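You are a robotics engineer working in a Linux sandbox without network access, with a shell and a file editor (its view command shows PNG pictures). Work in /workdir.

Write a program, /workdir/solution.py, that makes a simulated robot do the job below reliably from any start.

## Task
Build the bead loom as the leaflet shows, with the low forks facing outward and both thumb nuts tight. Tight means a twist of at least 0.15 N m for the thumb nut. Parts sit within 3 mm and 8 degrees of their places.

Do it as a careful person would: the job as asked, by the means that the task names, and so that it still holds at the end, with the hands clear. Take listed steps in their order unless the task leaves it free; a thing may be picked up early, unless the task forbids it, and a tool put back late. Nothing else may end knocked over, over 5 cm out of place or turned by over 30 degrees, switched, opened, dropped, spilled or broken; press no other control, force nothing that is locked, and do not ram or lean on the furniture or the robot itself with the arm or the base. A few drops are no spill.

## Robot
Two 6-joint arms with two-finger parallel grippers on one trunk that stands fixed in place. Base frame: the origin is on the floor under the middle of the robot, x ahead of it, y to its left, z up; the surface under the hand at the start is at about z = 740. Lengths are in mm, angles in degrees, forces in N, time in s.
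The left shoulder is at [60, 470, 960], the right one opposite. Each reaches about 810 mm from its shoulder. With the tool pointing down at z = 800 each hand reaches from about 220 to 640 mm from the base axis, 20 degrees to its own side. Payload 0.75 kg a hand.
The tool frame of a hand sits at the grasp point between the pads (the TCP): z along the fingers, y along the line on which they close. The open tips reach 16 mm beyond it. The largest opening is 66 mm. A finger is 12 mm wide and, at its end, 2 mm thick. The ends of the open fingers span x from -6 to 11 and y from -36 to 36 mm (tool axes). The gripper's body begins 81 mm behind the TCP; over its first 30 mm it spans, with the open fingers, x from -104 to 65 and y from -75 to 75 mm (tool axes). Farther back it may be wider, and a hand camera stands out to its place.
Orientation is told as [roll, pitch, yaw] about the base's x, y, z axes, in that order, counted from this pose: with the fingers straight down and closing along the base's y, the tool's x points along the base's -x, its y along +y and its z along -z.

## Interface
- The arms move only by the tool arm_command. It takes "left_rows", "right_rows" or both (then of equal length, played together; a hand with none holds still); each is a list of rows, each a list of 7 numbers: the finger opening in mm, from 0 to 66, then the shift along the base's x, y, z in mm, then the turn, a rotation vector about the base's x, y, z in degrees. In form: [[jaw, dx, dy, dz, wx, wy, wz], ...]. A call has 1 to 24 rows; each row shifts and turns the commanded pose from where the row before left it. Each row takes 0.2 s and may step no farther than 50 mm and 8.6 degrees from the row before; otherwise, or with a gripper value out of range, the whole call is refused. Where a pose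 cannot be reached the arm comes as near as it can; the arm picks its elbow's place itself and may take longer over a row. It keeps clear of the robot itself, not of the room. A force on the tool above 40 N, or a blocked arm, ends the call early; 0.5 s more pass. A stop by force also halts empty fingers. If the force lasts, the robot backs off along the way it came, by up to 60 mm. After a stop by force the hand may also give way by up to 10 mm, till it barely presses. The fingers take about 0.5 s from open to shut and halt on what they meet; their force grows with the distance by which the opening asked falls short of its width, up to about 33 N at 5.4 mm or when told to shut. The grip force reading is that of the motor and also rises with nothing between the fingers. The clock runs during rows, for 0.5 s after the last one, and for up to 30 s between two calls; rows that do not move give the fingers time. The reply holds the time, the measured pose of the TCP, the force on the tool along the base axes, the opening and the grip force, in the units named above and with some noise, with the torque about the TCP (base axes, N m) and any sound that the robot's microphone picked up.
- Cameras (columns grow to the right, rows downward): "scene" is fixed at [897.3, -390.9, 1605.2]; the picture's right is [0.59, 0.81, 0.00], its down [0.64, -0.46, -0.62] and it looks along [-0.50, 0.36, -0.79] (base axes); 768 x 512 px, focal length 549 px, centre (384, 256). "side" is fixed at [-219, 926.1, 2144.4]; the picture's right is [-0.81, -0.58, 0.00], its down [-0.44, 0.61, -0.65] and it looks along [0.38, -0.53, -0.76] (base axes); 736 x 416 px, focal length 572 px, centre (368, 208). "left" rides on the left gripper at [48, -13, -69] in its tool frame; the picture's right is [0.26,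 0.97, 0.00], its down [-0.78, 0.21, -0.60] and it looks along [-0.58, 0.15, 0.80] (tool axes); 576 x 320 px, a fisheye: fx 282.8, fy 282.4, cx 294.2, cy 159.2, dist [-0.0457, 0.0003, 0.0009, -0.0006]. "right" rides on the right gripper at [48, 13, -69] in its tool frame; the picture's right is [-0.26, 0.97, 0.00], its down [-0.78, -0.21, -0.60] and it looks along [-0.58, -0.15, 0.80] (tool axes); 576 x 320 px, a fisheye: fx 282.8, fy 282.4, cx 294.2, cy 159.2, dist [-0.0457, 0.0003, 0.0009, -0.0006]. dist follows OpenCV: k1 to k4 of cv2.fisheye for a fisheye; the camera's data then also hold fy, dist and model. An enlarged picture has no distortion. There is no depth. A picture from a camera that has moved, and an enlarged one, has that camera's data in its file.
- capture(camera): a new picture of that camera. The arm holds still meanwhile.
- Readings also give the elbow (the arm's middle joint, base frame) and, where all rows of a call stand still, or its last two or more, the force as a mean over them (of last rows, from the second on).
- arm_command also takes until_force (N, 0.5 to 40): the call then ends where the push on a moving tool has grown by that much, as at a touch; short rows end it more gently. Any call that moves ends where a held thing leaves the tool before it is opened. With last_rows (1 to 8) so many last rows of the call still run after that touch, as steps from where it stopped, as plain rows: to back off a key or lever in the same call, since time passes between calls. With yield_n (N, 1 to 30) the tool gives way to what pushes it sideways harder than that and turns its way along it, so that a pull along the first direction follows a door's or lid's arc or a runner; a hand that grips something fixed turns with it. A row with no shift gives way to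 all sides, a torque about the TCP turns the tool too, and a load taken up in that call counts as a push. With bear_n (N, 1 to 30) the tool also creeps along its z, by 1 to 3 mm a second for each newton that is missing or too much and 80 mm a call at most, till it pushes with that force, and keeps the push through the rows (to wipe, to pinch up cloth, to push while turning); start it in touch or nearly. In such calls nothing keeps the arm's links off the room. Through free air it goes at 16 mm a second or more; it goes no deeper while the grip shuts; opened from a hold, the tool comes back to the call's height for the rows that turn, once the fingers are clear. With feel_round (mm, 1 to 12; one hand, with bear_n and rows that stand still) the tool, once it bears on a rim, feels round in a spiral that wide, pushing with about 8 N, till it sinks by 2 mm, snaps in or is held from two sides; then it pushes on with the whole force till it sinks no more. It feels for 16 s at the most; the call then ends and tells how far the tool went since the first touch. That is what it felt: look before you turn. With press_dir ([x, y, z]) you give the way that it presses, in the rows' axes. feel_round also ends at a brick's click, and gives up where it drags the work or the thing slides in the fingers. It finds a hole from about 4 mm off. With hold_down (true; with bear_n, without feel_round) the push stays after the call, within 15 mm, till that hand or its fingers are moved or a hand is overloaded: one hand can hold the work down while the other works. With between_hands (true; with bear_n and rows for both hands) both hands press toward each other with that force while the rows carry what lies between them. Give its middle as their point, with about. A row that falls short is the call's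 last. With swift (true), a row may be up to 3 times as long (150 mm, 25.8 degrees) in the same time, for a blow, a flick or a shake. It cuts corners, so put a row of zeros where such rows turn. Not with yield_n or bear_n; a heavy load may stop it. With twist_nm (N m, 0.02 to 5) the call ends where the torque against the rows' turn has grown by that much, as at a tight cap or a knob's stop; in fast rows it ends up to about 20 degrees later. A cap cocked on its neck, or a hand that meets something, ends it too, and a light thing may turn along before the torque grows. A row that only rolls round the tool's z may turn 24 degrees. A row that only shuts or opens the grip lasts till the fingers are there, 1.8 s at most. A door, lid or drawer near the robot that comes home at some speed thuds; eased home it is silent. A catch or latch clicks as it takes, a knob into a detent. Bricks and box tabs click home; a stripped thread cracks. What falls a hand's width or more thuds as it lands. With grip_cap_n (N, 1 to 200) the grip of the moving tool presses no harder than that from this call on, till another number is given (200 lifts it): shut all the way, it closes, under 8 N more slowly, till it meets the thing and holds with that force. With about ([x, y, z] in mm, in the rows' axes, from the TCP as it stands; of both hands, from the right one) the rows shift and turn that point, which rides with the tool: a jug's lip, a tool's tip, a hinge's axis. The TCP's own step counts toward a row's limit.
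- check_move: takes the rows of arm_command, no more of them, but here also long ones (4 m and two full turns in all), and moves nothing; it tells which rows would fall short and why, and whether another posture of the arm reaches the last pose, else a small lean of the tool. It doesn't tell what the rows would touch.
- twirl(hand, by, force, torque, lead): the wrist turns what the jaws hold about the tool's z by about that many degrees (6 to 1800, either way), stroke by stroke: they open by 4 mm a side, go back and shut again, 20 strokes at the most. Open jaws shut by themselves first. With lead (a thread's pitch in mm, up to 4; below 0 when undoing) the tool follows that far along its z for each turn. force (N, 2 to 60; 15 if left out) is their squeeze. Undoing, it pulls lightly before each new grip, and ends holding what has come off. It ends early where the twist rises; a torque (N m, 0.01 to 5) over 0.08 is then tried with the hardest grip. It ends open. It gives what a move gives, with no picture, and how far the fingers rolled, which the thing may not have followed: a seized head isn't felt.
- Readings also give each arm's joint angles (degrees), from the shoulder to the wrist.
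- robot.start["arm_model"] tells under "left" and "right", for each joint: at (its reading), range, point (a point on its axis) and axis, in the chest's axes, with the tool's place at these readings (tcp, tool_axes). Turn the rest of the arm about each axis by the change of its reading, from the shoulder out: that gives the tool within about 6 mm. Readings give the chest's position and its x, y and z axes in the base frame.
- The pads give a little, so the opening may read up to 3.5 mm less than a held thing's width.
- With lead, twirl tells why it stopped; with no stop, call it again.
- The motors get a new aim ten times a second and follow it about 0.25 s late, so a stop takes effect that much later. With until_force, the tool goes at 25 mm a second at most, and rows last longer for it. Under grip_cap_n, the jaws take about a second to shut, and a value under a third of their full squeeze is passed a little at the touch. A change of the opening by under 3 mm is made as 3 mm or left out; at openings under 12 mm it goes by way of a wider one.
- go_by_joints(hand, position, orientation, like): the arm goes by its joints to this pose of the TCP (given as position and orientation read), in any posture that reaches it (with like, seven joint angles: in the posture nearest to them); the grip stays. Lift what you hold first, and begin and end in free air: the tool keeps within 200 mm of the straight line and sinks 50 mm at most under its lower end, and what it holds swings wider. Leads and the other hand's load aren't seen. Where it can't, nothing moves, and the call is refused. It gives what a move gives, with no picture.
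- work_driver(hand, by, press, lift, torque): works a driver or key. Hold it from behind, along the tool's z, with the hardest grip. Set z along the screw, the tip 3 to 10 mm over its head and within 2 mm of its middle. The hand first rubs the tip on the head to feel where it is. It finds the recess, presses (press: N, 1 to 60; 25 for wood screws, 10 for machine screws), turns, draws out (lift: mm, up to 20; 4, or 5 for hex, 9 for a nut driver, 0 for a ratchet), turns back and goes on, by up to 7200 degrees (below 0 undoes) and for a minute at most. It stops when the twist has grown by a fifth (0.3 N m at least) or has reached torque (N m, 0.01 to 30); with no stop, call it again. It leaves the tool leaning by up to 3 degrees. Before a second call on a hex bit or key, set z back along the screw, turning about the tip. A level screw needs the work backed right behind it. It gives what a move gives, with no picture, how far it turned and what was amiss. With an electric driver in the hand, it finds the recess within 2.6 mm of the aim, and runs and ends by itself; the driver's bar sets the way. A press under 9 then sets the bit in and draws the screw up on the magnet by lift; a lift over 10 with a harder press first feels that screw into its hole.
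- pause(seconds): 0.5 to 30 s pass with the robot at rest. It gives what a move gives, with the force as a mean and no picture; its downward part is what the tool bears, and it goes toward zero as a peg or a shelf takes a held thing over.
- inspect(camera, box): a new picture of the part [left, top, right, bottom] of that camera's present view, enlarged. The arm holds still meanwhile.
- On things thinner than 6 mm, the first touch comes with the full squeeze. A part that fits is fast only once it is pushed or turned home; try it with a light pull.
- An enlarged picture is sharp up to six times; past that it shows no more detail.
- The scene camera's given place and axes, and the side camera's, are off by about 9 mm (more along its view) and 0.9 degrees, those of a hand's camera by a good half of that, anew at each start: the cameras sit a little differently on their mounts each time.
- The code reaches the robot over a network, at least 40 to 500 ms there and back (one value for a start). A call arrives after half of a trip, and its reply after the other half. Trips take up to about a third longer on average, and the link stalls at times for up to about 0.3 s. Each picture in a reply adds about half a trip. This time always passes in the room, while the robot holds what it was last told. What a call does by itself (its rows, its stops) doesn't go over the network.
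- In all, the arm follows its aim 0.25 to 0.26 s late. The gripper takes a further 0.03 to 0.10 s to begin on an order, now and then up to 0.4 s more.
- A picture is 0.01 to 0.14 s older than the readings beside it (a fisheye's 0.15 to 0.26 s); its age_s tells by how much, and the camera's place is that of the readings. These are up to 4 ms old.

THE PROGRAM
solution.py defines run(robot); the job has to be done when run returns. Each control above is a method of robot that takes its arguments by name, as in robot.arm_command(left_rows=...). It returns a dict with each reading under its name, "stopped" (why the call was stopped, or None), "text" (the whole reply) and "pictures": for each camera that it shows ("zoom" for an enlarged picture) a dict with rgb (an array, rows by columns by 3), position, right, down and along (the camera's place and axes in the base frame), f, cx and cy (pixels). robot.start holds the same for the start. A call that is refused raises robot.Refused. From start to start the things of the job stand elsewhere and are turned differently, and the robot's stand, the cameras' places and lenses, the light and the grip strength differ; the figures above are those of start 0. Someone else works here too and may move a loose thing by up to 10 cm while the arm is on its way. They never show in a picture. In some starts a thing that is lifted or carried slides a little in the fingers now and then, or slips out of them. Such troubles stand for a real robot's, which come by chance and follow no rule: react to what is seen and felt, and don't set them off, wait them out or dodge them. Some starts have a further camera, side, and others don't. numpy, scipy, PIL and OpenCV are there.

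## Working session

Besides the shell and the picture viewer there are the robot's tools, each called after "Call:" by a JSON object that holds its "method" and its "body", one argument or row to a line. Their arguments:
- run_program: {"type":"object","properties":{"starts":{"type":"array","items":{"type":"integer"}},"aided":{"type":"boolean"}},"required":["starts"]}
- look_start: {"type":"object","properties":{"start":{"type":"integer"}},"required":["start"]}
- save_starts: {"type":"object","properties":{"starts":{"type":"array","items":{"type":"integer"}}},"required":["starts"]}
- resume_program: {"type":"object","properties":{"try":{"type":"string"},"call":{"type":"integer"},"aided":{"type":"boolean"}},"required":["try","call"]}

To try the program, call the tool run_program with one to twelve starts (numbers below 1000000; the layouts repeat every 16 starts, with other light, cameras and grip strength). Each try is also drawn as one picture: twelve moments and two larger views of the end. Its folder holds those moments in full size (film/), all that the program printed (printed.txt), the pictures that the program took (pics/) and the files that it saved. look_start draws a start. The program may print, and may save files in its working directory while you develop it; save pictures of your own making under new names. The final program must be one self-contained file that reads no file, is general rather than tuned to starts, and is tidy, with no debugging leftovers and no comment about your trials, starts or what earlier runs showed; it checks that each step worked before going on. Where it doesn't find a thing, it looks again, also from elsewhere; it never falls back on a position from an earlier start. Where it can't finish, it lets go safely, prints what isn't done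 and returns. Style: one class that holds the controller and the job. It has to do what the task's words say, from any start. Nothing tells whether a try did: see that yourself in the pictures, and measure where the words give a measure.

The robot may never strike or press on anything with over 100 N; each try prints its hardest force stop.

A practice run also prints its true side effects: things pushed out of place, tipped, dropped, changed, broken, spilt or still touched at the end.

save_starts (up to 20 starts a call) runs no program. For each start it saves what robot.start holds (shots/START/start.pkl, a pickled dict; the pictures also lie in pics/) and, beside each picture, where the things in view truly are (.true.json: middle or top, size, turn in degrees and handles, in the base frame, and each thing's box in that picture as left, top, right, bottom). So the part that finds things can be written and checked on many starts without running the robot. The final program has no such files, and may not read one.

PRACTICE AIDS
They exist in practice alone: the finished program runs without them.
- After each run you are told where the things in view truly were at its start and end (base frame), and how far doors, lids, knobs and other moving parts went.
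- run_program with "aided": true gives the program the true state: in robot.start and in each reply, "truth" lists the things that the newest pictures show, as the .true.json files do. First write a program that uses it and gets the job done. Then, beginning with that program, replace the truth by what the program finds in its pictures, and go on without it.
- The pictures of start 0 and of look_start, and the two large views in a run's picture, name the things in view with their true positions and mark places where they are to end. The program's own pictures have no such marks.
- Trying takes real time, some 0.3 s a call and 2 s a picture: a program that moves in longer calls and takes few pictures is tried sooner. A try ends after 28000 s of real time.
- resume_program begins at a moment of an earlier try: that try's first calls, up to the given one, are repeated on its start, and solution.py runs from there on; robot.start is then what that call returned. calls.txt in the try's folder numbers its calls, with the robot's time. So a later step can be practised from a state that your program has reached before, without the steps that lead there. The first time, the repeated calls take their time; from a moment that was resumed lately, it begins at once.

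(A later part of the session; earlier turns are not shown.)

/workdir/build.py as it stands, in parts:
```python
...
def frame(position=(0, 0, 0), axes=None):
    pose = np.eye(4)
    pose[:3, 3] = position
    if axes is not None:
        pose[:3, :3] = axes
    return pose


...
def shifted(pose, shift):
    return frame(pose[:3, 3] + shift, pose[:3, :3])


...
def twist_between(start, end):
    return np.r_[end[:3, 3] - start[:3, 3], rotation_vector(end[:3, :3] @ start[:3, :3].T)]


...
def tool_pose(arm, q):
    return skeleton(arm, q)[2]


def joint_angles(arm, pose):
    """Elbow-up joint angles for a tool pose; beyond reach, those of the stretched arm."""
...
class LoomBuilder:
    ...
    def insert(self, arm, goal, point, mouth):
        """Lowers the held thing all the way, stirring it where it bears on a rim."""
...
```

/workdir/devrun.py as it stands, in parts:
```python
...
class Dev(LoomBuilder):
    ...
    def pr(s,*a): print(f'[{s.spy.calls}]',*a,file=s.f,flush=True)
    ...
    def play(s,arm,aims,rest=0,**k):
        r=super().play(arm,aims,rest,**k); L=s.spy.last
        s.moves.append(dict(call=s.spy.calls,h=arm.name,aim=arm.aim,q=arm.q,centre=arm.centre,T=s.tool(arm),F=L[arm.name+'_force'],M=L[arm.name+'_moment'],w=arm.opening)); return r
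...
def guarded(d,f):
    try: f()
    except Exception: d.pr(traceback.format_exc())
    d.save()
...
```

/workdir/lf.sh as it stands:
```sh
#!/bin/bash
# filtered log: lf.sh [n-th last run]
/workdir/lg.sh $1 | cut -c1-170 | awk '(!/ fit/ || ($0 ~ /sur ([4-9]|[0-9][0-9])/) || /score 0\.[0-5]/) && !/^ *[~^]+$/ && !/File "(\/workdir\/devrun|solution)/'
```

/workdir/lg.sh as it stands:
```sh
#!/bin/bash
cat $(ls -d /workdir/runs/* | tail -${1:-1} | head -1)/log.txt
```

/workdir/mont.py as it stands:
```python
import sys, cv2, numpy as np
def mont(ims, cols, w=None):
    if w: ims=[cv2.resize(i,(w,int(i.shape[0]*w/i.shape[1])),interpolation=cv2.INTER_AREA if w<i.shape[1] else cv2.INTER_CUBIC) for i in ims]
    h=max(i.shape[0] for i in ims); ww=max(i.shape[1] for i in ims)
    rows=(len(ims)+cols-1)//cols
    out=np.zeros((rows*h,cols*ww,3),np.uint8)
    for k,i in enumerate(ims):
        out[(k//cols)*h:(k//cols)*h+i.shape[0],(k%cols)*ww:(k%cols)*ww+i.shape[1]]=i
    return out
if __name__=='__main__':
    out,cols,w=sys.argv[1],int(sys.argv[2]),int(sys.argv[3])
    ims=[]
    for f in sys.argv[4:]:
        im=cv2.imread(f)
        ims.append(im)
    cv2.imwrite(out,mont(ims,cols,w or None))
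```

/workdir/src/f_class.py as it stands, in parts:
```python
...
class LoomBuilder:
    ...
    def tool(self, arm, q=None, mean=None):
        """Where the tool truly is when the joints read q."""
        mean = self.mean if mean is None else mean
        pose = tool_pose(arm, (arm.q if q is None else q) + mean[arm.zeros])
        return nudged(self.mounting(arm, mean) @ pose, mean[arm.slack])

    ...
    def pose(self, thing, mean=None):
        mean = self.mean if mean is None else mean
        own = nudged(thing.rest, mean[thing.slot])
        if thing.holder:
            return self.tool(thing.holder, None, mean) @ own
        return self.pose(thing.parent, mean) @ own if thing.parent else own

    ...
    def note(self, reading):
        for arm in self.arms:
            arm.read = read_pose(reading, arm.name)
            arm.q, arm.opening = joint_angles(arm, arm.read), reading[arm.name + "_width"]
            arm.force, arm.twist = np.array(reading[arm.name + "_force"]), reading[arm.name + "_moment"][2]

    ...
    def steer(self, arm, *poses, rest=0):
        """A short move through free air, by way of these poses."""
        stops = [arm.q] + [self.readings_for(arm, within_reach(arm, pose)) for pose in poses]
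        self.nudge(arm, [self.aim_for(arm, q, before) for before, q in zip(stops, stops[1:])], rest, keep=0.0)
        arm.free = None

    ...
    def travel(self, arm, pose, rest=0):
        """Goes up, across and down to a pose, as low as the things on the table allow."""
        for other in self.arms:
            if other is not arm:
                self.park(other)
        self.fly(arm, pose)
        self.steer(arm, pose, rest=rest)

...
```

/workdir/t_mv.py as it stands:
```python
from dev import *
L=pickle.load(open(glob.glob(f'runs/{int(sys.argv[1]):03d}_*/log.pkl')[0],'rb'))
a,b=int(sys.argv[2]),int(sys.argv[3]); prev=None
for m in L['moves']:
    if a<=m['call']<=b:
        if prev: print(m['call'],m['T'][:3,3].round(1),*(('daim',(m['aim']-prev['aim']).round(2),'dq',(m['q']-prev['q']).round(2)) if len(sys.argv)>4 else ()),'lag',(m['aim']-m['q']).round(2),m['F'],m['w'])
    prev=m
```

```bash
cd /workdir; ./lf.sh | head -170
```

```text
[23] PULL right [-122.   80.   18.] [465.2  56.2  70.9] -> [369.1 -30.5  73.5]
[34]   settle 11 [0.09 8.64] rot [-0.1 -0.3 -0.7] 6 calls
[39]   lower [ 0.13 -1.3 ] F [0.2 0.6 2.7] 5 calls
[58]   pulled [372.6 -26.6  73.1]
[58] MOVE red spool [ 307. -426.  740.] right lean 9 w 33 cost 0.4 to seat [ -2. -62.  20.]
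[67]   settle 0 [0.34 0.35] rot [-0.2 -0.3 -0.6] 5 calls
[83]   settle 49.0 [ 0.51 45.62] rot [ 0.7  0.8 -0.7] 7 calls
[94]   lower [1.67 0.28] F [-4.6 -5.  10. ] 11 calls
[100]   misfit red spool [1.6 1.1]
[100] MOVE teal spool [276. 166. 740.] left lean 0 w 33 cost 3.0 to base [10. 75. 18.]
[110]   settle 0 [0.43 0.25] rot [-0.4  0.2  1. ] 5 calls
[125]   settle 2.0 [0.71 2.69] rot [0.  0.  0.6] 6 calls
[129]   lower [1.51 1.69] F [-1.3  2.9 10.7] 4 calls
[135] MOVE teal spool [305.   3. 758.] right lean 0 w 33 cost 0.0 to seat [-68. -62.  20.]
[145]   settle 0 [0.4  0.29] rot [-0.5 -0.8 -0. ] 5 calls
[158]   settle 49.0 [ 0.71 47.96] rot [-0.2  0.1  0.1] 4 calls
[168]   lower [0.21 0.11] F [-0.2 -1.1  6.9] 10 calls
[174]   misfit teal spool [1.1 1.9]
[174] MOVE thumb nut [ 303. -209.  740.] right lean 0 w 24 cost 1.1 to seat [ -2. -62.  56.]
[183]   settle 0 [ 0.9  -0.49] rot [-0.2 -0.4 -0.2] 5 calls
[196]   settle 7.3 [0.76 4.91] rot [ 0.  0. -1.] 4 calls
[199]   lower [0.2  1.26] F [1.8 1.5 1.6] 3 calls
[200]   stroke 90.0 True q6 -36 M 0.13 w 22.4 off [ 1.5  0.4 18.8] z 61.6
[201]   stroke 90.0 True q6 55 M 0.05 w 22.4 off [ 2.3  0.4 18.2] z 61.6
[202]   stroke 90.0 True q6 145 M 0.07 w 22.4 off [ 2.2 -0.1 17.6] z 61.6
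[209]   stroke 270.0 True q6 134 M 0.11 w 22.7 off [ 3.8  0.2 15.4] z 60.4
[215]   stroke 270.0 True q6 134 M 0.13 w 22.4 off [ 2.8  0.1 14.6] z 59.9
[224]   stroke 270.0 True q6 134 M 0.12 w 22.4 off [ 3.1  0.4 13.9] z 59.2
[231]   stroke 270.0 True q6 134 M 0.14 w 22.4 off [ 3.3  0.9 14.4] z 58.5
[242]   stroke 270.0 True q6 134 M 0.14 w 22.4 off [ 3.6  0.3 18.4] z 57.8
[250]   stroke 270.0 True q6 134 M 0.11 w 22.4 off [ 3.9  1.2 18.4] z 57.1
[257]   stroke 270.0 True q6 135 M 0.17 w 22.4 off [ 3.7  1.4 18.8] z 56.4
[262]   !! arm_command stopped in row 4 (right hand): the torque grew by the amount asked; the commanded pose is now the measured one ['stopped in row 4 (right hand): the
[262]   stroke 270.0 False q6 -110 M -0.26 w 22.4 off [ 2.1 -0.1 19.3] z 55.6
[263]   stroke 4 True q6 -107 M 0.2 w 22.4 off [ 2.1 -0.1 19.4] z 55.6
[264]   stroke 4 True q6 -103 M 0.26 w 22.4 off [ 2.2 -0.2 19.3] z 55.6
[265]   stroke 4 True q6 -99 M 0.34 w 22.4 off [ 2.5 -0.7 19.4] z 55.6
[266]   stroke 4 True q6 -95 M 0.33 w 22.7 off [ 2.8 -0.6 19.5] z 55.6
[267]   stroke 4 True q6 -91 M 0.33 w 22.7 off [ 2.8 -0.7 19.5] z 55.6
[268]   stroke 4 True q6 -87 M 0.28 w 23.0 off [ 2.9 -0.7 19.6] z 55.6
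[275]   stroke 4 True q6 -133 M 0.2 w 22.4 off [ 1.5 -0.4 16.9] z 55.7
[276]   stroke 4 True q6 -129 M 0.31 w 22.4 off [ 0.9 -0.2 17. ] z 55.7
[277]   stroke 4 True q6 -125 M 0.28 w 22.4 off [ 1.2 -0.9 16.9] z 55.7
[278]   stroke 4 True q6 -121 M 0.38 w 22.7 off [ 0.8 -1.2 17.2] z 55.7
[279]   stroke 4 True q6 -117 M 0.29 w 22.7 off [-0.2 -1.5 16.7] z 55.7
[285]   stroke 4 True q6 -133 M 0.11 w 22.4 off [ 1.3  0.4 17.2] z 55.6
[286]   stroke 4 True q6 -129 M 0.17 w 22.4 off [ 1.2  0.3 17.3] z 55.6
[287]   stroke 4 True q6 -125 M 0.32 w 22.4 off [ 1.5 -0.9 17.1] z 55.6
[288]   stroke 4 True q6 -121 M 0.3 w 22.4 off [ 0.6 -1.  17.3] z 55.6
[289]   stroke 4 True q6 -117 M 0.31 w 22.7 off [ 0.6 -1.6 17.3] z 55.6
[290]   stroke 4 True q6 -113 M 0.27 w 22.7 off [-0.3 -1.7 17.2] z 55.6
[291]   stroke 4 True q6 -108 M 0.19 w 22.4 off [-1.5 -2.3 17.2] z 55.6
[296]   misfit thumb nut [1. 1.]
[296] MOVE thumb nut [300. 396. 740.] left lean 0 w 24 cost 4.3 to base [10. 75. 18.]
[305]   settle 0 [0.58 0.15] rot [ 0.1 -0.1  0.2] 4 calls
[318]   settle 2.0 [1.29 1.71] rot [0.  0.4 0.2] 4 calls
[320]   lower [1.12 1.41] F [-2.8  5.3  7.1] 2 calls
[326] MOVE thumb nut [300.   2. 758.] right lean 0 w 24 cost 0.4 to seat [-68. -62.  56.]
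[335]   settle 0 [1.24 0.19] rot [ 0.3  0.  -0.1] 4 calls
[348]   settle 7.3 [0.43 5.91] rot [ 0.1 -0.1 -0.2] 4 calls
[354]   lower [ 0.37 -0.12] F [ 2.   1.6 13.5] 6 calls
[355]   stroke 90.0 True q6 -33 M 0.03 w 23.0 off [ 2.5  0.2 16.7] z 61.6
[356]   stroke 90.0 True q6 56 M 0.09 w 23.2 off [ 2.7  0.2 15.9] z 61.6
[357]   stroke 90.0 True q6 144 M 0.12 w 23.0 off [ 2.5 -0.1 14.8] z 61.6
[367]   stroke 270.0 True q6 131 M 0.14 w 22.7 off [ 0.9 -3.6 19.1] z 60.2
[374]   stroke 270.0 True q6 132 M 0.15 w 22.7 off [ 2.1 -0.2 20. ] z 59.9
[380]   stroke 270.0 True q6 132 M 0.16 w 22.7 off [ 2.2  1.4 20.3] z 59.0
[386]   stroke 270.0 True q6 132 M 0.14 w 22.4 off [ 1.9  1.2 20.9] z 58.4
[392]   stroke 270.0 True q6 132 M 0.17 w 22.4 off [ 1.7  0.7 21. ] z 57.7
[403]   stroke 270.0 True q6 132 M 0.12 w 22.7 off [ 3.2  2.6 17.2] z 57.0
[416]   !! arm_command stopped in row 24 (right hand): the held thing left the tool; the commanded pose is now the measured one ['stopped in row 24 (right hand): the held
[416] Traceback (most recent call last):
    try: f()
    d.from_truth(); calibrate(d); d.bring_base_near(); d.assemble()
  File "/workdir/build.py", line 1596, in assemble
    self.carry_out(self.next_move(self.candidates(seat), seat))
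    checkpoint(s); s.pr('MOVE',m.thing.name,s.pose(m.thing)[:3,3].round(),m.arm.name,'lean',m.grip.lean,'w',m.grip.width,'cost',round(m.cost,1),'to','seat' if m.seat else
                                                                                                                                                                          
  File "/workdir/build.py", line 1387, in carry_out
    self.screw_on(arm, seat)
  File "/workdir/build.py", line 1475, in screw_on
    self.run_down(arm, nut, frictions)
  File "/workdir/build.py", line 1482, in run_down
    if (max(borne, default=0) < 0.1 and self.stroke(arm, nut, STROKE, twist_nm=0.1)
    r=super().stroke(arm,nut,angle,**k); s.pr('  stroke',angle,r,'q6',round(arm.q[5]),'M',arm.twist,'w',arm.opening,'off',carry(inverse(s.tool(arm)),s.pose(nut)[:3,3]).ro
  File "/workdir/build.py", line 1409, in stroke
    raise Setback("the thumb nut left the fingers")
dev.Setback: the thumb nut left the fingers

[416] left zeros [-0.46 -0.36  0.58  1.65 -1.3   3.12] mount [-1.89  1.72 -2.88 -0.11 -0.11  0.04] eye [-2.32 -3.44 -1.82 -0.11  0.5  -0.03]
[416] right zeros [-1.19 -0.28  0.24  4.83 -1.22 -2.94] mount [-2.57 -5.31 -2.45  0.26 -0.01 -0.11] eye [ 3.61  3.95 -0.38 -0.48 -0.28  0.5 ]
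[416] base [368.8 -32.  740. ] [ 0.  -0.  70.1]
[416] parts block [434.8 376.2 740. ] [   0.    0. -113.]
[416] bar cradle [ 515.8 -289.2  740. ] [  0.   0. -86.]
[416] teal spool [ 404.9 -116.7  760.4] [ 0.1 -1.9 40.1]
[416] red spool [427.1 -54.2 761.1] [ -0.9  -0.6 -79.9]
[416] thumb nut [ 404.9 -117.1  796.2] [  0.8  -0.8 175.1]
[416] thumb nut [427.3 -55.1 796.1] [  0.9  -1.2 175.1]
[416] bead cup [ 365. -366.  740.] [ 0.  0. 90.]
[416] upright [449.2 317.9 758. ] [   0.    0. -113.]
[416] upright [382.9 346.1 758. ] [   0.    0. -113.]
[416] upright [486.7 406.3 758. ] [   0.    0. -113.]
[416] upright [420.4 434.4 758. ] [   0.    0. -113.]
[416] warp roller [ 510.5 -214.4  761. ] [  0.   0. -86.]
[416] warp roller [ 517.5 -314.2  761. ] [  0.   0. -86.]
[416] spring bar [ 514.  -264.3  759. ] [  0.   0. -86.]
[416] spring bar [ 521.  -364.1  759. ] [  0.   0. -86.]
```

```bash
cd /workdir && python3 t_mv.py 24 386 416; ./lg.sh | awk -F'[][]' '$2>=386 && $2<=416' | grep fit | cut -c1-120; python3 t_mv.py 24 122 130;  R=runs/024_start1; ls $R/fits/*.jpg | tail -2; python3 mont.py v/a.jpg 2 600 $(ls $R/fits/*.jpg | tail -2)
```

```text
386 [ 406.8 -117.1  819.3] lag [ 0.56 -2.39  3.45 -1.71 -3.79  2.92] [8.3, 8.1, -2.1] 22.4
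387 [ 406.6 -116.7  818.9] lag [ 0.55 -2.33  3.25 -1.81 -3.45  2.74] [8.6, 8.9, -2.2] 41.6
388 [ 404.6 -115.7  817.8] lag [ 0.39 -0.87  0.43 -0.94  0.07  1.46] [7.4, 8.2, -3.3] 41.6
390 [ 404.6 -115.7  817.9] lag [ 0.39 -0.86  0.42 -0.93  0.07  1.56] [3.9, 4.2, 0.3] 22.4
392 [ 407.  -116.7  818.8] lag [ 0.52 -2.6   3.72 -1.66 -3.97  3.27] [6.9, 8.2, -2.2] 22.4
393 [ 406.5 -116.5  817.8] lag [ 0.51 -2.51  3.38 -1.77 -3.51  3.07] [8.1, 9.3, -2.4] 41.6
394 [ 404.  -116.4  817.6] lag [ 0.42 -0.75  0.17 -0.99  0.16  1.7 ] [1.7, 3.3, -3.8] 41.6
396 [ 404.1 -116.3  817.9] lag [ 0.45 -0.52  0.23 -1.06 -0.15  1.8 ] [3.0, 2.0, -1.9] 41.6
397 [ 404.3 -115.8  817.8] lag [ 0.4  -0.29  0.21 -0.97 -0.2   1.82] [1.0, 1.6, -0.8] 41.6
398 [ 405.2 -115.2  817.6] lag [ 0.42 -0.14  0.31 -0.98 -0.15  1.85] [1.8, 2.0, -0.8] 41.6
399 [ 406.  -114.4  817.8] lag [ 0.43  0.04  0.44 -0.95  0.03  1.88] [3.0, 2.2, 1.0] 41.6
400 [ 404.7 -115.6  815. ] lag [ 0.41  0.2  -0.02 -0.86  0.59  1.84] [3.4, 2.5, -0.2] 41.6
401 [ 404.  -116.2  814.9] lag [ 0.42  0.22 -0.09 -0.93  0.42  1.89] [-2.0, -3.5, -0.1] 22.4
403 [ 405.3 -118.6  814.5] lag [ 0.63 -1.84  3.51 -1.77 -4.42  3.03] [4.9, 4.5, 4.5] 22.7
404 [ 405.3 -116.9  814.5] lag [ 0.62 -1.79  3.45 -2.11 -4.    3.04] [1.0, -0.2, 0.5] 41.6
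405 [ 403.2 -116.8  807.2] lag [ 0.32 -0.75  0.07 -0.67  0.57  1.3 ] [6.6, 7.4, -3.9] 41.6
407 [ 402.6 -116.5  814.7] lag [ 0.59 -0.83 -0.72 -0.93  0.57  1.74] [-1.0, -0.6, -4.6] 41.6
408 [ 403.5 -114.8  818.7] lag [ 0.48 -1.11 -0.28 -0.81  0.19  1.71] [0.0, -0.8, -4.6] 41.6
409 [ 404.5 -113.9  820.3] lag [ 0.5  -0.77 -0.16 -0.96  0.5   1.75] [5.1, 5.3, -3.0] 41.6
410 [ 403.4 -114.9  820.5] lag [ 0.46 -0.61 -0.01 -0.97  0.28  1.84] [0.8, 2.0, -2.9] 41.6
411 [ 404.  -114.6  820.6] lag [ 0.45 -0.4   0.05 -1.02  0.55  1.91] [4.2, 4.1, -2.3] 41.6
412 [ 403.2 -115.2  820.7] lag [ 0.47 -0.16  0.04 -1.17  0.54  1.9 ] [4.0, 4.5, -1.3] 41.6
413 [ 402.5 -117.1  820.7] lag [ 0.46  0.05  0.06 -1.04  0.1   1.94] [-0.5, -1.1, 0.2] 41.6
414 [ 402.2 -117.1  820.6] lag [ 0.5  -0.78 -0.16 -1.02  0.46  1.98] [3.6, 4.2, -4.1] 41.6
415 [ 401.7 -117.   820.8] lag [ 0.48 -0.85 -0.   -1.1   0.14  1.93] [0.2, 0.1, -0.2] 22.4
416 [ 405.1 -114.2  826.2] lag [0. 0. 0. 0. 0. 0.] [2.7, 1.5, 0.2] 0.0
[389]   fit88 pic51 base score 0.89 n 185 sur 0.3 [-0.1  0.2  0.  -0.  -0.  -0.2]
[389]   fit89 pic51 thumb nut score 0.89 n 82 sur 0.4 [0.1 0.  0.1 0.  0.  0. ]
[395]   fit90 pic52 base score 0.88 n 182 sur 0.3 [ 0.  0.  0. -0.  0.  0.]
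[395]   fit91 pic52 thumb nut score 0.89 n 79 sur 0.4 [ 0.1 -0.   0.  -0.  -0.1  0. ]
[406]   fit92 pic53 base score 0.87 n 158 sur 0.9 [-1.1 -0.7  0.1  0.1  0.  -0.4]
[406]   fit93 pic53 thumb nut score 0.84 n 82 sur 0.6 [ 0.1 -0.1 -0.1  0.1  0.   0. ]
122 [307.6  -0.2 792.9] lag [ 0.26 -0.41 -0.62 -0.02  0.21  0.28] [0.1, 1.4, 2.4] 32.1
123 [306.5   1.7 789.9] lag [ 0.24 -0.57 -0.52  0.17  0.1   0.26] [-1.3, 2.6, 1.9] 32.1
124 [305.    1.2 789.4] lag [ 0.23 -0.48 -0.63 -0.14  0.24 -0.08] [0.1, -0.2, 1.5] 32.1
125 [305.5   1.5 789.3] lag [ 0.18 -0.48 -0.6   0.04  0.3  -0.35] [0.3, -0.2, 2.0] 32.1
126 [305.6   1.2 788.4] lag [ 0.17 -0.38 -0.46  0.01  0.15 -0.36] [-4.4, 8.6, 4.1] 32.1
127 [305.6   1.1 788.3] lag [ 0.17 -0.22 -0.27 -0.02 -0.18 -0.25] [-0.9, 2.4, 7.2] 32.1
128 [305.7   1.  788.3] lag [ 0.17 -0.01 -0.16 -0.06 -0.38 -0.24] [-2.8, 4.6, 8.3] 32.1
129 [306.    0.7 788.3] lag [ 0.18  0.22 -0.08 -0.09 -0.46 -0.12] [-1.3, 2.9, 10.7] 32.1
130 [306.    0.7 788.3] lag [ 0.24 -0.57 -0.52  0.17  0.1   0.26] [-2.6, 6.4, 2.9] 32.1
runs/024_start1/fits/092.jpg
runs/024_start1/fits/093.jpg
```

View /workdir/v/a.jpg

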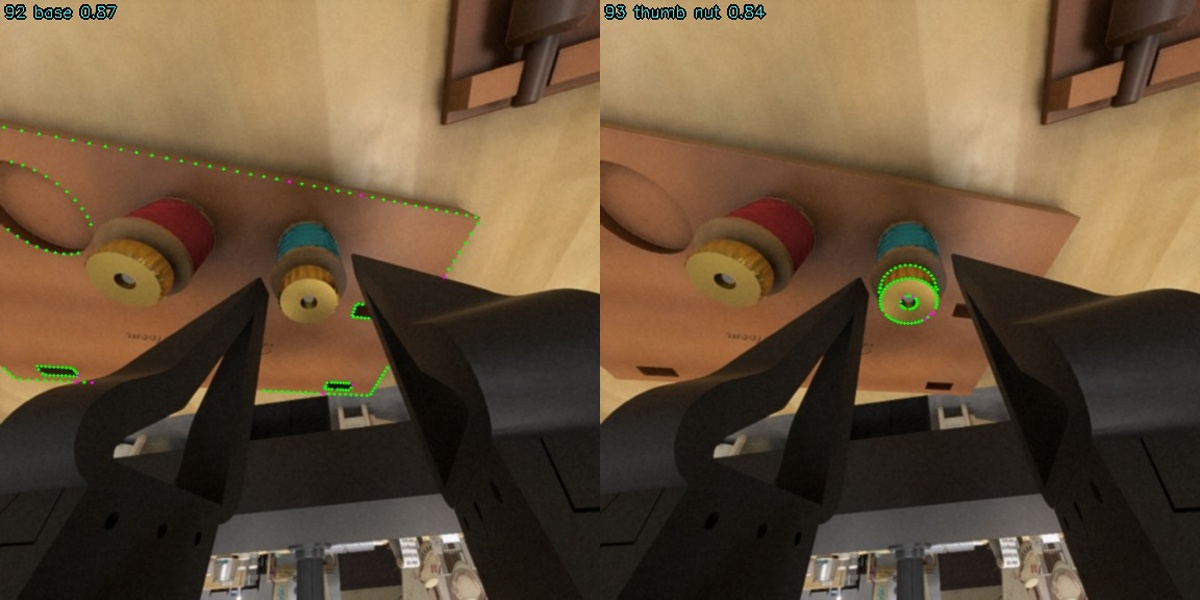

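```bash
cd /workdir && python3 t_mv.py 24 250 305; ./lg.sh | grep '!!' | cut -c1-600 | head -3; tail -5 runs/024_start1/calls.txt
```

```text
250 [431.1 -54.5 815.6] lag [ 0.13 -1.4  -0.18  0.06 -0.77  0.62] [0.5, 0.2, 0.6] 22.4
251 [431.5 -53.9 815.5] lag [ 0.14 -1.4  -0.21 -0.02 -0.55  0.54] [1.9, 2.0, -1.3] 42.4
252 [430.2 -50.9 815.7] lag [ 0.21 -1.33 -0.24 -0.05 -0.09 -0.24] [5.1, 5.9, 0.1] 42.4
254 [427.8 -51.7 815.6] lag [ 0.11 -1.34 -0.23 -0.08 -0.38 -0.18] [1.5, 2.5, -2.0] 42.4
255 [427.7 -52.2 815.6] lag [ 0.11 -1.14 -0.62  0.   -0.11 -0.13] [8.9, 10.7, 2.0] 22.4
257 [430.4 -55.6 815.3] lag [ 0.12 -1.56  0.07  0.17 -1.04  0.42] [2.8, 2.0, 2.1] 22.4
258 [431.3 -53.1 814.4] lag [ 0.03 -1.53 -0.17  0.17 -0.01  0.19] [7.0, 7.7, -1.1] 42.4
259 [428.2 -52.2 814.7] lag [ 0.15 -1.47 -0.16 -0.02 -0.42 -0.46] [2.6, 3.1, -0.6] 42.4
261 [428.5 -52.7 814.8] lag [ 0.18 -1.34 -0.4   0.06 -0.24 -0.46] [8.7, 9.2, 0.7] 22.4
262 [428.3 -52.3 814.9] lag [0. 0. 0. 0. 0. 0.] [-0.5, 0.3, 0.0] 22.4
263 [428.3 -52.2 814.9] lag [-0.08  0.1  -0.19  0.22  0.15  1.35] [1.2, 0.3, 1.0] 22.4
264 [428.2 -52.1 814.9] lag [-0.15  0.11 -0.21  0.37  0.14  1.15] [-2.6, -3.4, 0.7] 22.4
265 [427.7 -52.1 814.9] lag [-0.18  0.01 -0.    0.39 -0.22  1.34] [-9.5, -12.9, -0.4] 22.4
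266 [427.5 -51.8 815. ] lag [-0.27  0.03 -0.04  0.56 -0.2   1.1 ] [-7.8, -9.9, 0.0] 22.7
267 [427.5 -51.7 815. ] lag [-0.29  0.07 -0.12  0.58 -0.15  1.3 ] [-1.5, -3.2, 0.3] 22.7
268 [427.5 -51.4 815.1] lag [-0.35  0.13 -0.22  0.71 -0.05  1.21] [-8.6, -12.2, 0.0] 23.0
269 [427.3 -52.1 815.2] lag [-0.35  0.09 -0.11  0.79 -0.36  0.81] [-8.8, -9.6, -0.2] 41.9
270 [427.  -51.3 812.7] lag [-0.08 -0.52  0.56 -0.45 -0.17  0.96] [8.5, 10.0, -0.1] 41.9
272 [426.  -53.6 812.4] lag [-0.03 -0.46  0.43 -0.62 -0.54  1.02] [-2.9, -2.0, -1.4] 41.9
273 [427.9 -53.7 812.4] lag [ 0.07 -0.38  0.28 -0.63 -0.26  1.05] [3.0, 2.6, -1.0] 41.9
274 [428.3 -53.4 812.5] lag [ 0.13 -0.38  0.28 -0.77 -0.11  1.24] [0.9, 2.4, 1.0] 22.7
275 [428.4 -53.3 812.6] lag [ 0.12 -0.34  0.22 -0.7  -0.06  1.69] [-2.3, -3.0, 0.3] 22.4
276 [428.9 -53.  812.6] lag [ 0.1  -0.39  0.33 -0.54 -0.07  1.91] [-0.6, -1.7, 0.6] 22.4
277 [428.6 -53.5 812.6] lag [ 0.07 -0.32  0.2  -0.39 -0.14  1.82] [9.7, 10.0, 2.4] 22.4
278 [428.9 -53.8 812.9] lag [ 0.13 -0.28  0.18 -0.41 -0.19  2.08] [-6.6, -8.0, -0.3] 22.7
279 [429.7 -54.2 812.4] lag [ 0.07 -0.22 -0.05  0.02  0.1   1.57] [2.8, 1.6, 0.3] 22.7
280 [430.5 -53.5 812.5] lag [ 0.09 -0.09 -0.26  0.01  0.6   1.27] [7.7, 9.3, -1.4] 41.6
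281 [427.7 -52.9 812.7] lag [ 0.06 -0.36  0.29 -0.77 -0.14  1.16] [2.0, 3.7, -1.2] 41.6
283 [426.4 -53.9 812.8] lag [ 0.05 -0.4   0.37 -0.82 -0.35  0.91] [3.9, 4.1, -0.7] 41.6
284 [427.1 -53.7 812.9] lag [ 0.06 -0.48  0.54 -0.74 -0.37  1.01] [-4.8, -5.3, -0.3] 22.7
285 [427.4 -53.7 812.8] lag [ 0.08 -0.46  0.49 -0.69 -0.29  1.59] [0.7, 0.9, 0.4] 22.4
286 [427.5 -53.7 812.8] lag [ 0.06 -0.38  0.35 -0.56 -0.18  1.71] [-4.6, -5.9, 0.1] 22.4
287 [427.1 -54.8 812.7] lag [ 0.04 -0.28  0.12 -0.37 -0.25  1.82] [6.7, 8.0, 0.1] 22.4
288 [427.9 -54.9 812.9] lag [ 0.11 -0.23  0.06 -0.32 -0.12  1.65] [6.2, 6.3, 1.4] 22.4
289 [427.8 -55.3 812.9] lag [ 0.08 -0.26  0.13 -0.17 -0.35  1.68] [-1.6, -2.7, -0.8] 22.7
290 [428.5 -55.6 812.8] lag [ 0.12 -0.21  0.02 -0.05 -0.21  1.57] [1.4, 0.7, 0.7] 22.7
291 [429.2 -56.5 812.8] lag [ 0.2   0.02 -0.41  0.06  0.11  1.3 ] [5.5, 6.8, 1.4] 22.4
292 [430.1 -55.8 813. ] lag [ 0.22 -0.07 -0.22  0.09  0.23  1.31] [2.3, 1.9, -1.4] 42.4
293 [431. -54. 823.] lag [ 0.14 -1.44 -0.01  0.15 -0.32  0.89] [0.8, -1.1, -4.6] 42.4
294 [430.8 -54.3 864.2] lag [ 0.09 -1.28 -0.06  0.16  0.15  0.61] [0.3, -1.2, -3.9] 42.4
295 [430.1 -54.  865.5] lag [ 0.09 -1.19  0.02 -0.03 -0.07  0.76] [-0.9, -1.6, -4.4] 65.9
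297 [ 288.8 -484.4  991.2] lag [-2.88 -1.23  2.93  1.54 -3.38 -1.59] [5.7, 0.5, 1.4] 65.9
298 [301.6 395.3 827.1] lag [ 0.34  0.19  0.17 -0.01 -0.24  0.61] [1.1, 0.7, 2.5] 65.9
299 [302.7 394.8 830. ] lag [ 0.3  -0.85  0.   -0.09  0.02  0.71] [5.6, -2.1, -3.8] 65.9
301 [300.6 395.7 777.3] lag [ 0.15  0.07  0.16  0.05 -0.37  0.24] [2.4, -0.4, 2.8] 40.0
302 [300.9 395.9 768.6] lag [ 0.2   0.11 -0.15 -0.13  0.11  0.4 ] [1.6, 0.3, 3.2] 40.0
303 [300.1 396.1 763.6] lag [ 0.15 -0.06 -0.16 -0.16 -0.14  0.22] [-0.2, 0.4, 3.8] 40.0
304 [301.1 395.7 761.4] lag [ 0.15 -0.09 -0.15 -0.3  -0.19  0.25] [-0.6, 1.4, 2.2] 40.0
305 [301.7 395.5 759.2] lag [ 0.14 -0.16 -0.18 -0.4  -0.07  0.34] [-0.6, 0.6, 2.8] 40.0
[262]   !! arm_command stopped in row 4 (right hand): the torque grew by the amount asked; the commanded pose is now the measured one ['stopped in row 4 (right hand): the torque grew by the amount asked; the commanded pose is now the measured one']
[416]   !! arm_command stopped in row 24 (right hand): the held thing left the tool; the commanded pose is now the measured one ['stopped in row 24 (right hand): the held thing left the tool; the commanded pose is now the measured one']
412 682.0 s arm_command
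413 682.9 s arm_command
414 683.9 s arm_command
415 685.3 s arm_command
416 694.8 s arm_command
```

```bash
cd /workdir && cat > solution.py <<'EOF'
import sys,re; sys.path.insert(0,'/workdir')
from devrun import *
from scipy.spatial.transform import Rotation as Rot
def run(robot):
    d=Dev(robot)
    def job():
        a=d.arms[1]
        d.travel(a,frame((430,-90,900),TOOL_DOWN),1)
        def rolls(tag):
            for q6 in (-135,135,-135):
                d.play(a,[np.r_[a.aim[:5],q6]],1); d.pr(tag,q6,'lag',(a.aim-a.q).round(2),twist_between(a.read,tool_pose(a,a.aim)).round(1))
        def sync(tag,pose):
            t=d.spy.last['t']; r=d.spy.go_by_joints(hand=a.name,position=pose[:3,3].tolist(),orientation=Rot.from_matrix(pose[:3,:3]@TOOL_DOWN).as_euler('xyz',degrees=True).tolist(),like=list(d.spy.last['right_joint angles']))
            d.note(r); a.aim=joint_angles(a,pose); d.pr(tag,round(r['t']-t,1),'s lag',(a.aim-a.q).round(2),r['text'][:200].split('\n')[0])
        rolls('start')
        for k in range(2):
            before=a.aim-a.q
            d.pr(d.play(a,[a.aim+np.eye(6)[5]*k*7+np.eye(6)[5]*s for s in range(7,100,7)],twist_nm=0.02),'lag before',before.round(2))
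            rolls('stopped')
            sync('sync',tool_pose(a,a.aim)); rolls('synced')
        d.steer(a,shifted(d.tool(a),UP*-30))
        d.pr(d.play(a,[joint_angles(a,shifted(tool_pose(a,a.aim),(-60,0,0)))],until_force=0.5)); rolls('force stop')
        sync('sync',shifted(tool_pose(a,a.aim),UP*30)); rolls('synced')
    guarded(d,job)
EOF
python3 -c "import solution"
```

```text
(no output)
```

Call:
{"method": "run_program", "body": {
  "starts": [1],
  "aided": true
}}

```text
start 1: the program ran to its end; ended at 80 s after 31 calls; force stops 0; side effects: none; picture: runs/025_start1/film.png
truly, at the start (base frame, mm): loom base middle [465.0, 56.0, 773.0], turned 71.0 degrees; loom upright middle [485.0, 403.0, 790.0], turned -113.0 degrees; loom upright middle [419.0, 431.0, 790.0], turned -113.0 degrees; loom upright middle [448.0, 314.0, 790.0], turned -113.0 degrees; loom upright middle [381.0, 342.0, 790.0], turned -113.0 degrees; warp roller middle [511.0, -214.0, 761.0], turned -86.0 degrees; spring bar middle [514.0, -265.0, 759.0], turned -86.0 degrees; warp roller middle [517.0, -314.0, 761.0], turned -86.0 degrees; spring bar middle [521.0, -364.0, 759.0], turned -86.0 degrees; teal thread spool middle [276.0, 166.0, 758.0], turned -124.0 degrees; red thread spool middle [307.0, -426.0, 758.0], turned -23.0 degrees; bead cup middle [365.0, -366.0, 754.0], turned 90.0 degrees; thumb nut middle [300.0, 396.0, 746.0], turned -93.0 degrees; thumb nut middle [303.0, -209.0, 746.0], turned 19.0 degrees; parts block middle [435.0, 376.0, 749.0], turned -113.0 degrees
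truly, at the end (base frame, mm): loom base middle [465.0, 56.0, 773.0], turned 71.0 degrees; loom upright middle [485.0, 403.0, 790.0], turned -113.0 degrees; loom upright middle [419.0, 431.0, 790.0], turned -113.0 degrees; loom upright middle [448.0, 314.0, 790.0], turned -113.0 degrees; loom upright middle [381.0, 342.0, 790.0], turned -113.0 degrees; warp roller middle [511.0, -214.0, 761.0], turned -86.0 degrees; spring bar middle [514.0, -265.0, 759.0], turned -86.0 degrees; warp roller middle [517.0, -314.0, 761.0], turned -86.0 degrees; spring bar middle [521.0, -364.0, 759.0], turned -86.0 degrees; teal thread spool middle [276.0, 166.0, 758.0], turned -124.0 degrees; red thread spool middle [307.0, -426.0, 758.0], turned -23.0 degrees; bead cup middle [365.0, -366.0, 754.0], turned 90.0 degrees; thumb nut middle [300.0, 396.0, 746.0], turned -93.0 degrees; thumb nut middle [303.0, -209.0, 746.0], turned 19.0 degrees; bar cradle middle [516.0, -290.0, 751.0], turned -86.0 degrees; parts block middle [435.0, 376.0, 749.0], turned -113.0 degrees
```

```bash
cd /workdir && ./lg.sh | cut -c1-250 | head -50
```

```text
[4] start -135 lag [ 0.15 -0.57 -0.07  0.09 -0.69 -0.08] [ 1.   3.6  5.7  1.  -0.9  0.2]
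[5] start 135 lag [ 0.12 -0.62  0.    0.24 -0.7   0.67] [ 0.7  3.6  5.8  1.1 -0.7 -0.6]
[6] start -135 lag [ 0.14 -0.61 -0.04  0.02 -0.89  0.12] [ 1.7  3.8  5.9  1.1 -1.   0. ]
[7] True lag before [ 0.14 -0.61 -0.04  0.02 -0.89  0.12]
[8] stopped -135 lag [ 0.11 -0.65  0.04 -0.05 -0.99  0.11] [ 2.1  3.5  5.9  1.1 -1.1  0. ]
[9] stopped 135 lag [ 0.06 -0.69 -0.04  0.17 -0.8   0.62] [ 1.7  3.5  6.7  1.2 -0.9 -0.6]
[10] stopped -135 lag [ 0.09 -0.66 -0.1   0.02 -0.49  0.17] [ 1.3  2.7  6.7  0.9 -0.9 -0.1]
[11] sync 1.0 s lag [ 0.08 -0.71 -0.07  0.02 -0.33  0.17] t: 29.8
[12] synced -135 lag [ 0.08 -0.72 -0.09  0.02 -0.3   0.17] [ 0.9  2.2  7.2  0.8 -0.8 -0.1]
[13] synced 135 lag [ 0.02 -0.79 -0.55  0.16  0.09  0.18] [ 1.5  2.7 10.2  1.  -0.7 -0.2]
[14] synced -135 lag [ 0.04 -0.84 -0.5   0.02  0.09 -0.17] [ 1.6  2.4 10.4  0.9 -0.9  0.2]
[15] True lag before [ 0.04 -0.84 -0.5   0.02  0.09 -0.17]
[16] stopped -135 lag [ 0.03 -0.82 -0.57  0.09 -0.07 -0.2 ] [ 2.1  3.1 10.6  1.1 -0.9  0.2]
[17] stopped 135 lag [ 0.04 -0.88 -0.49  0.09 -0.1   0.01] [ 1.9  3.  10.7  1.1 -0.9  0. ]
[18] stopped -135 lag [ 0.02 -0.88 -0.49 -0.05  0.04 -0.28] [ 2.   2.2 10.7  0.9 -1.   0.3]
[19] sync 1.0 s lag [ 0.03 -0.91 -0.42 -0.05  0.01 -0.28] t: 53.4
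[20] synced -135 lag [ 0.03 -0.9  -0.47 -0.05  0.04 -0.27] [ 1.9  2.2 10.8  0.9 -1.   0.3]
[21] synced 135 lag [ 0.01 -0.87 -0.55  0.09 -0.05  0.28] [ 2.1  2.9 10.9  1.1 -0.9 -0.3]
[22] synced -135 lag [ 0.03 -0.92 -0.48  0.02 -0.14 -0.18] [ 2.2  2.9 11.   1.1 -1.   0.2]
[24]   !! arm_command stopped in row 1 (right hand): the force on the tool changed by as much as was asked; the commanded pose now lies on the row's line, as far along as the tool got ["stopped in row 1 (right hand): the force on the tool changed by 
[24] False
[25] force stop -135 lag [-0.02  0.02  0.    0.07  0.05 -0.13] [-0.2 -0.1 -0.2 -0.   0.1  0.1]
[26] force stop 135 lag [ 0.69 -2.73  3.94 -2.13 -3.38  1.59] [-1.3 -2.5  5.4  0.1 -3.  -0.4]
[27] force stop -135 lag [-0.2  -0.8   0.5   0.22  0.23 -0.35] [-0.5 -2.1  4.9  0.2  0.1  0.1]
[28] sync 1.1 s lag [-0.17 -2.16 -0.76  0.06 -0.12 -0.23] t: 72.3
[29] synced -135 lag [-0.17 -2.13 -0.65  0.06 -0.26 -0.23] [ 5.7  4.  22.9  2.3 -2.   0. ]
[30] synced 135 lag [-0.18 -1.91 -0.57  0.15  0.07  0.07] [ 4.2  2.8 20.5  1.8 -1.5 -0.3]
[31] synced -135 lag [-0.11 -1.81 -0.6   0.06  0.07 -0.38] [ 4.   3.  19.7  1.7 -1.6  0.3]
[31] left zeros [0. 0. 0. 0. 0. 0.] mount [0. 0. 0. 0. 0. 0.] eye [0. 0. 0. 0. 0. 0.]
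[31] right zeros [0. 0. 0. 0. 0. 0.] mount [0. 0. 0. 0. 0. 0.] eye [0. 0. 0. 0. 0. 0.]
```

```bash
cd /workdir && cat > t_c.py <<'EOF'
from dev import *
run=int(sys.argv[1]); D=glob.glob(f'runs/{run:03d}_*')[0]
L=pickle.load(open(D+'/log.pkl','rb')); ck=pickle.load(open(sorted(glob.glob(D+'/ck_*.pkl'))[0],'rb'))
prev=None
for m in L['moves']:
    if prev and m['h']==prev['h'] and int(sys.argv[2])<=m['call']<=int(sys.argv[3]):
        d=m['aim']-prev['aim']; arm=ck['arms'][m['h']=='right']
        if abs(d[5])>3: print(m['call'],round(d[5]),m['M'],round(-np.array(m['M'])@tool_pose(arm,m['q'])[:3,2],3),round((m['aim']-m['q'])[5],2),m['w'])
    prev=m
EOF
python3 t_c.py 24 199 292
```

```text
200 90 [-0.19, 0.02, 0.13] 0.144 1.25 22.4
201 90 [0.01, 0.29, 0.05] 0.075 0.77 22.4
202 90 [-0.06, 0.26, 0.07] 0.097 0.7 22.4
204 -280 [0.05, -0.06, -0.07] -0.078 0.03 42.4
209 270 [0.05, 0.06, 0.11] 0.112 0.75 22.7
211 -270 [-0.12, -0.02, -0.05] -0.044 0.36 41.6
215 270 [0.02, 0.02, 0.13] 0.13 1.15 22.4
217 -270 [-0.06, -0.02, -0.1] -0.097 0.21 42.4
224 270 [0.04, 0.14, 0.12] 0.13 1.09 22.4
226 -270 [0.09, -0.07, -0.06] -0.073 0.31 42.4
231 270 [0.08, 0.1, 0.14] 0.144 0.9 22.4
233 -270 [-0.06, -0.04, -0.08] -0.079 0.08 42.4
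242 270 [0.08, 0.03, 0.14] 0.137 0.88 22.4
244 -269 [0.01, -0.06, -0.06] -0.066 -0.11 42.4
250 270 [0.13, 0.03, 0.11] 0.105 0.62 22.4
252 -270 [0.02, -0.02, -0.05] -0.053 -0.24 42.4
257 270 [0.13, 0.05, 0.17] 0.168 0.42 22.4
259 -270 [-0.02, 0.02, -0.09] -0.087 -0.46 42.4
262 25 [0.09, 0.05, -0.26] -0.259 0.0 22.4
263 4 [0.01, 0.18, 0.2] 0.215 1.35 22.4
264 4 [0.14, 0.05, 0.26] 0.255 1.15 22.4
265 4 [0.28, -0.13, 0.34] 0.31 1.34 22.4
266 4 [0.2, -0.08, 0.33] 0.309 1.1 22.7
267 4 [-0.04, 0.0, 0.33] 0.33 1.3 22.7
268 4 [0.19, -0.03, 0.28] 0.264 1.21 23.0
270 -49 [-0.08, -0.02, -0.04] -0.038 0.96 41.9
275 4 [0.19, 0.05, 0.2] 0.195 1.69 22.4
276 4 [0.18, 0.04, 0.31] 0.303 1.91 22.4
277 4 [-0.16, 0.13, 0.28] 0.298 1.82 22.4
278 4 [0.15, -0.1, 0.38] 0.361 2.08 22.7
279 4 [-0.03, 0.02, 0.29] 0.292 1.57 22.7
281 -20 [-0.13, 0.01, -0.05] -0.043 1.16 41.6
285 4 [0.24, 0.05, 0.11] 0.105 1.59 22.4
286 4 [0.23, -0.04, 0.17] 0.156 1.71 22.4
287 4 [-0.12, 0.11, 0.32] 0.334 1.82 22.4
288 4 [-0.07, 0.2, 0.3] 0.321 1.65 22.4
289 4 [-0.03, 0.1, 0.31] 0.32 1.68 22.7
290 4 [-0.03, 0.08, 0.27] 0.278 1.57 22.7
291 4 [-0.1, 0.2, 0.19] 0.214 1.3 22.4
```

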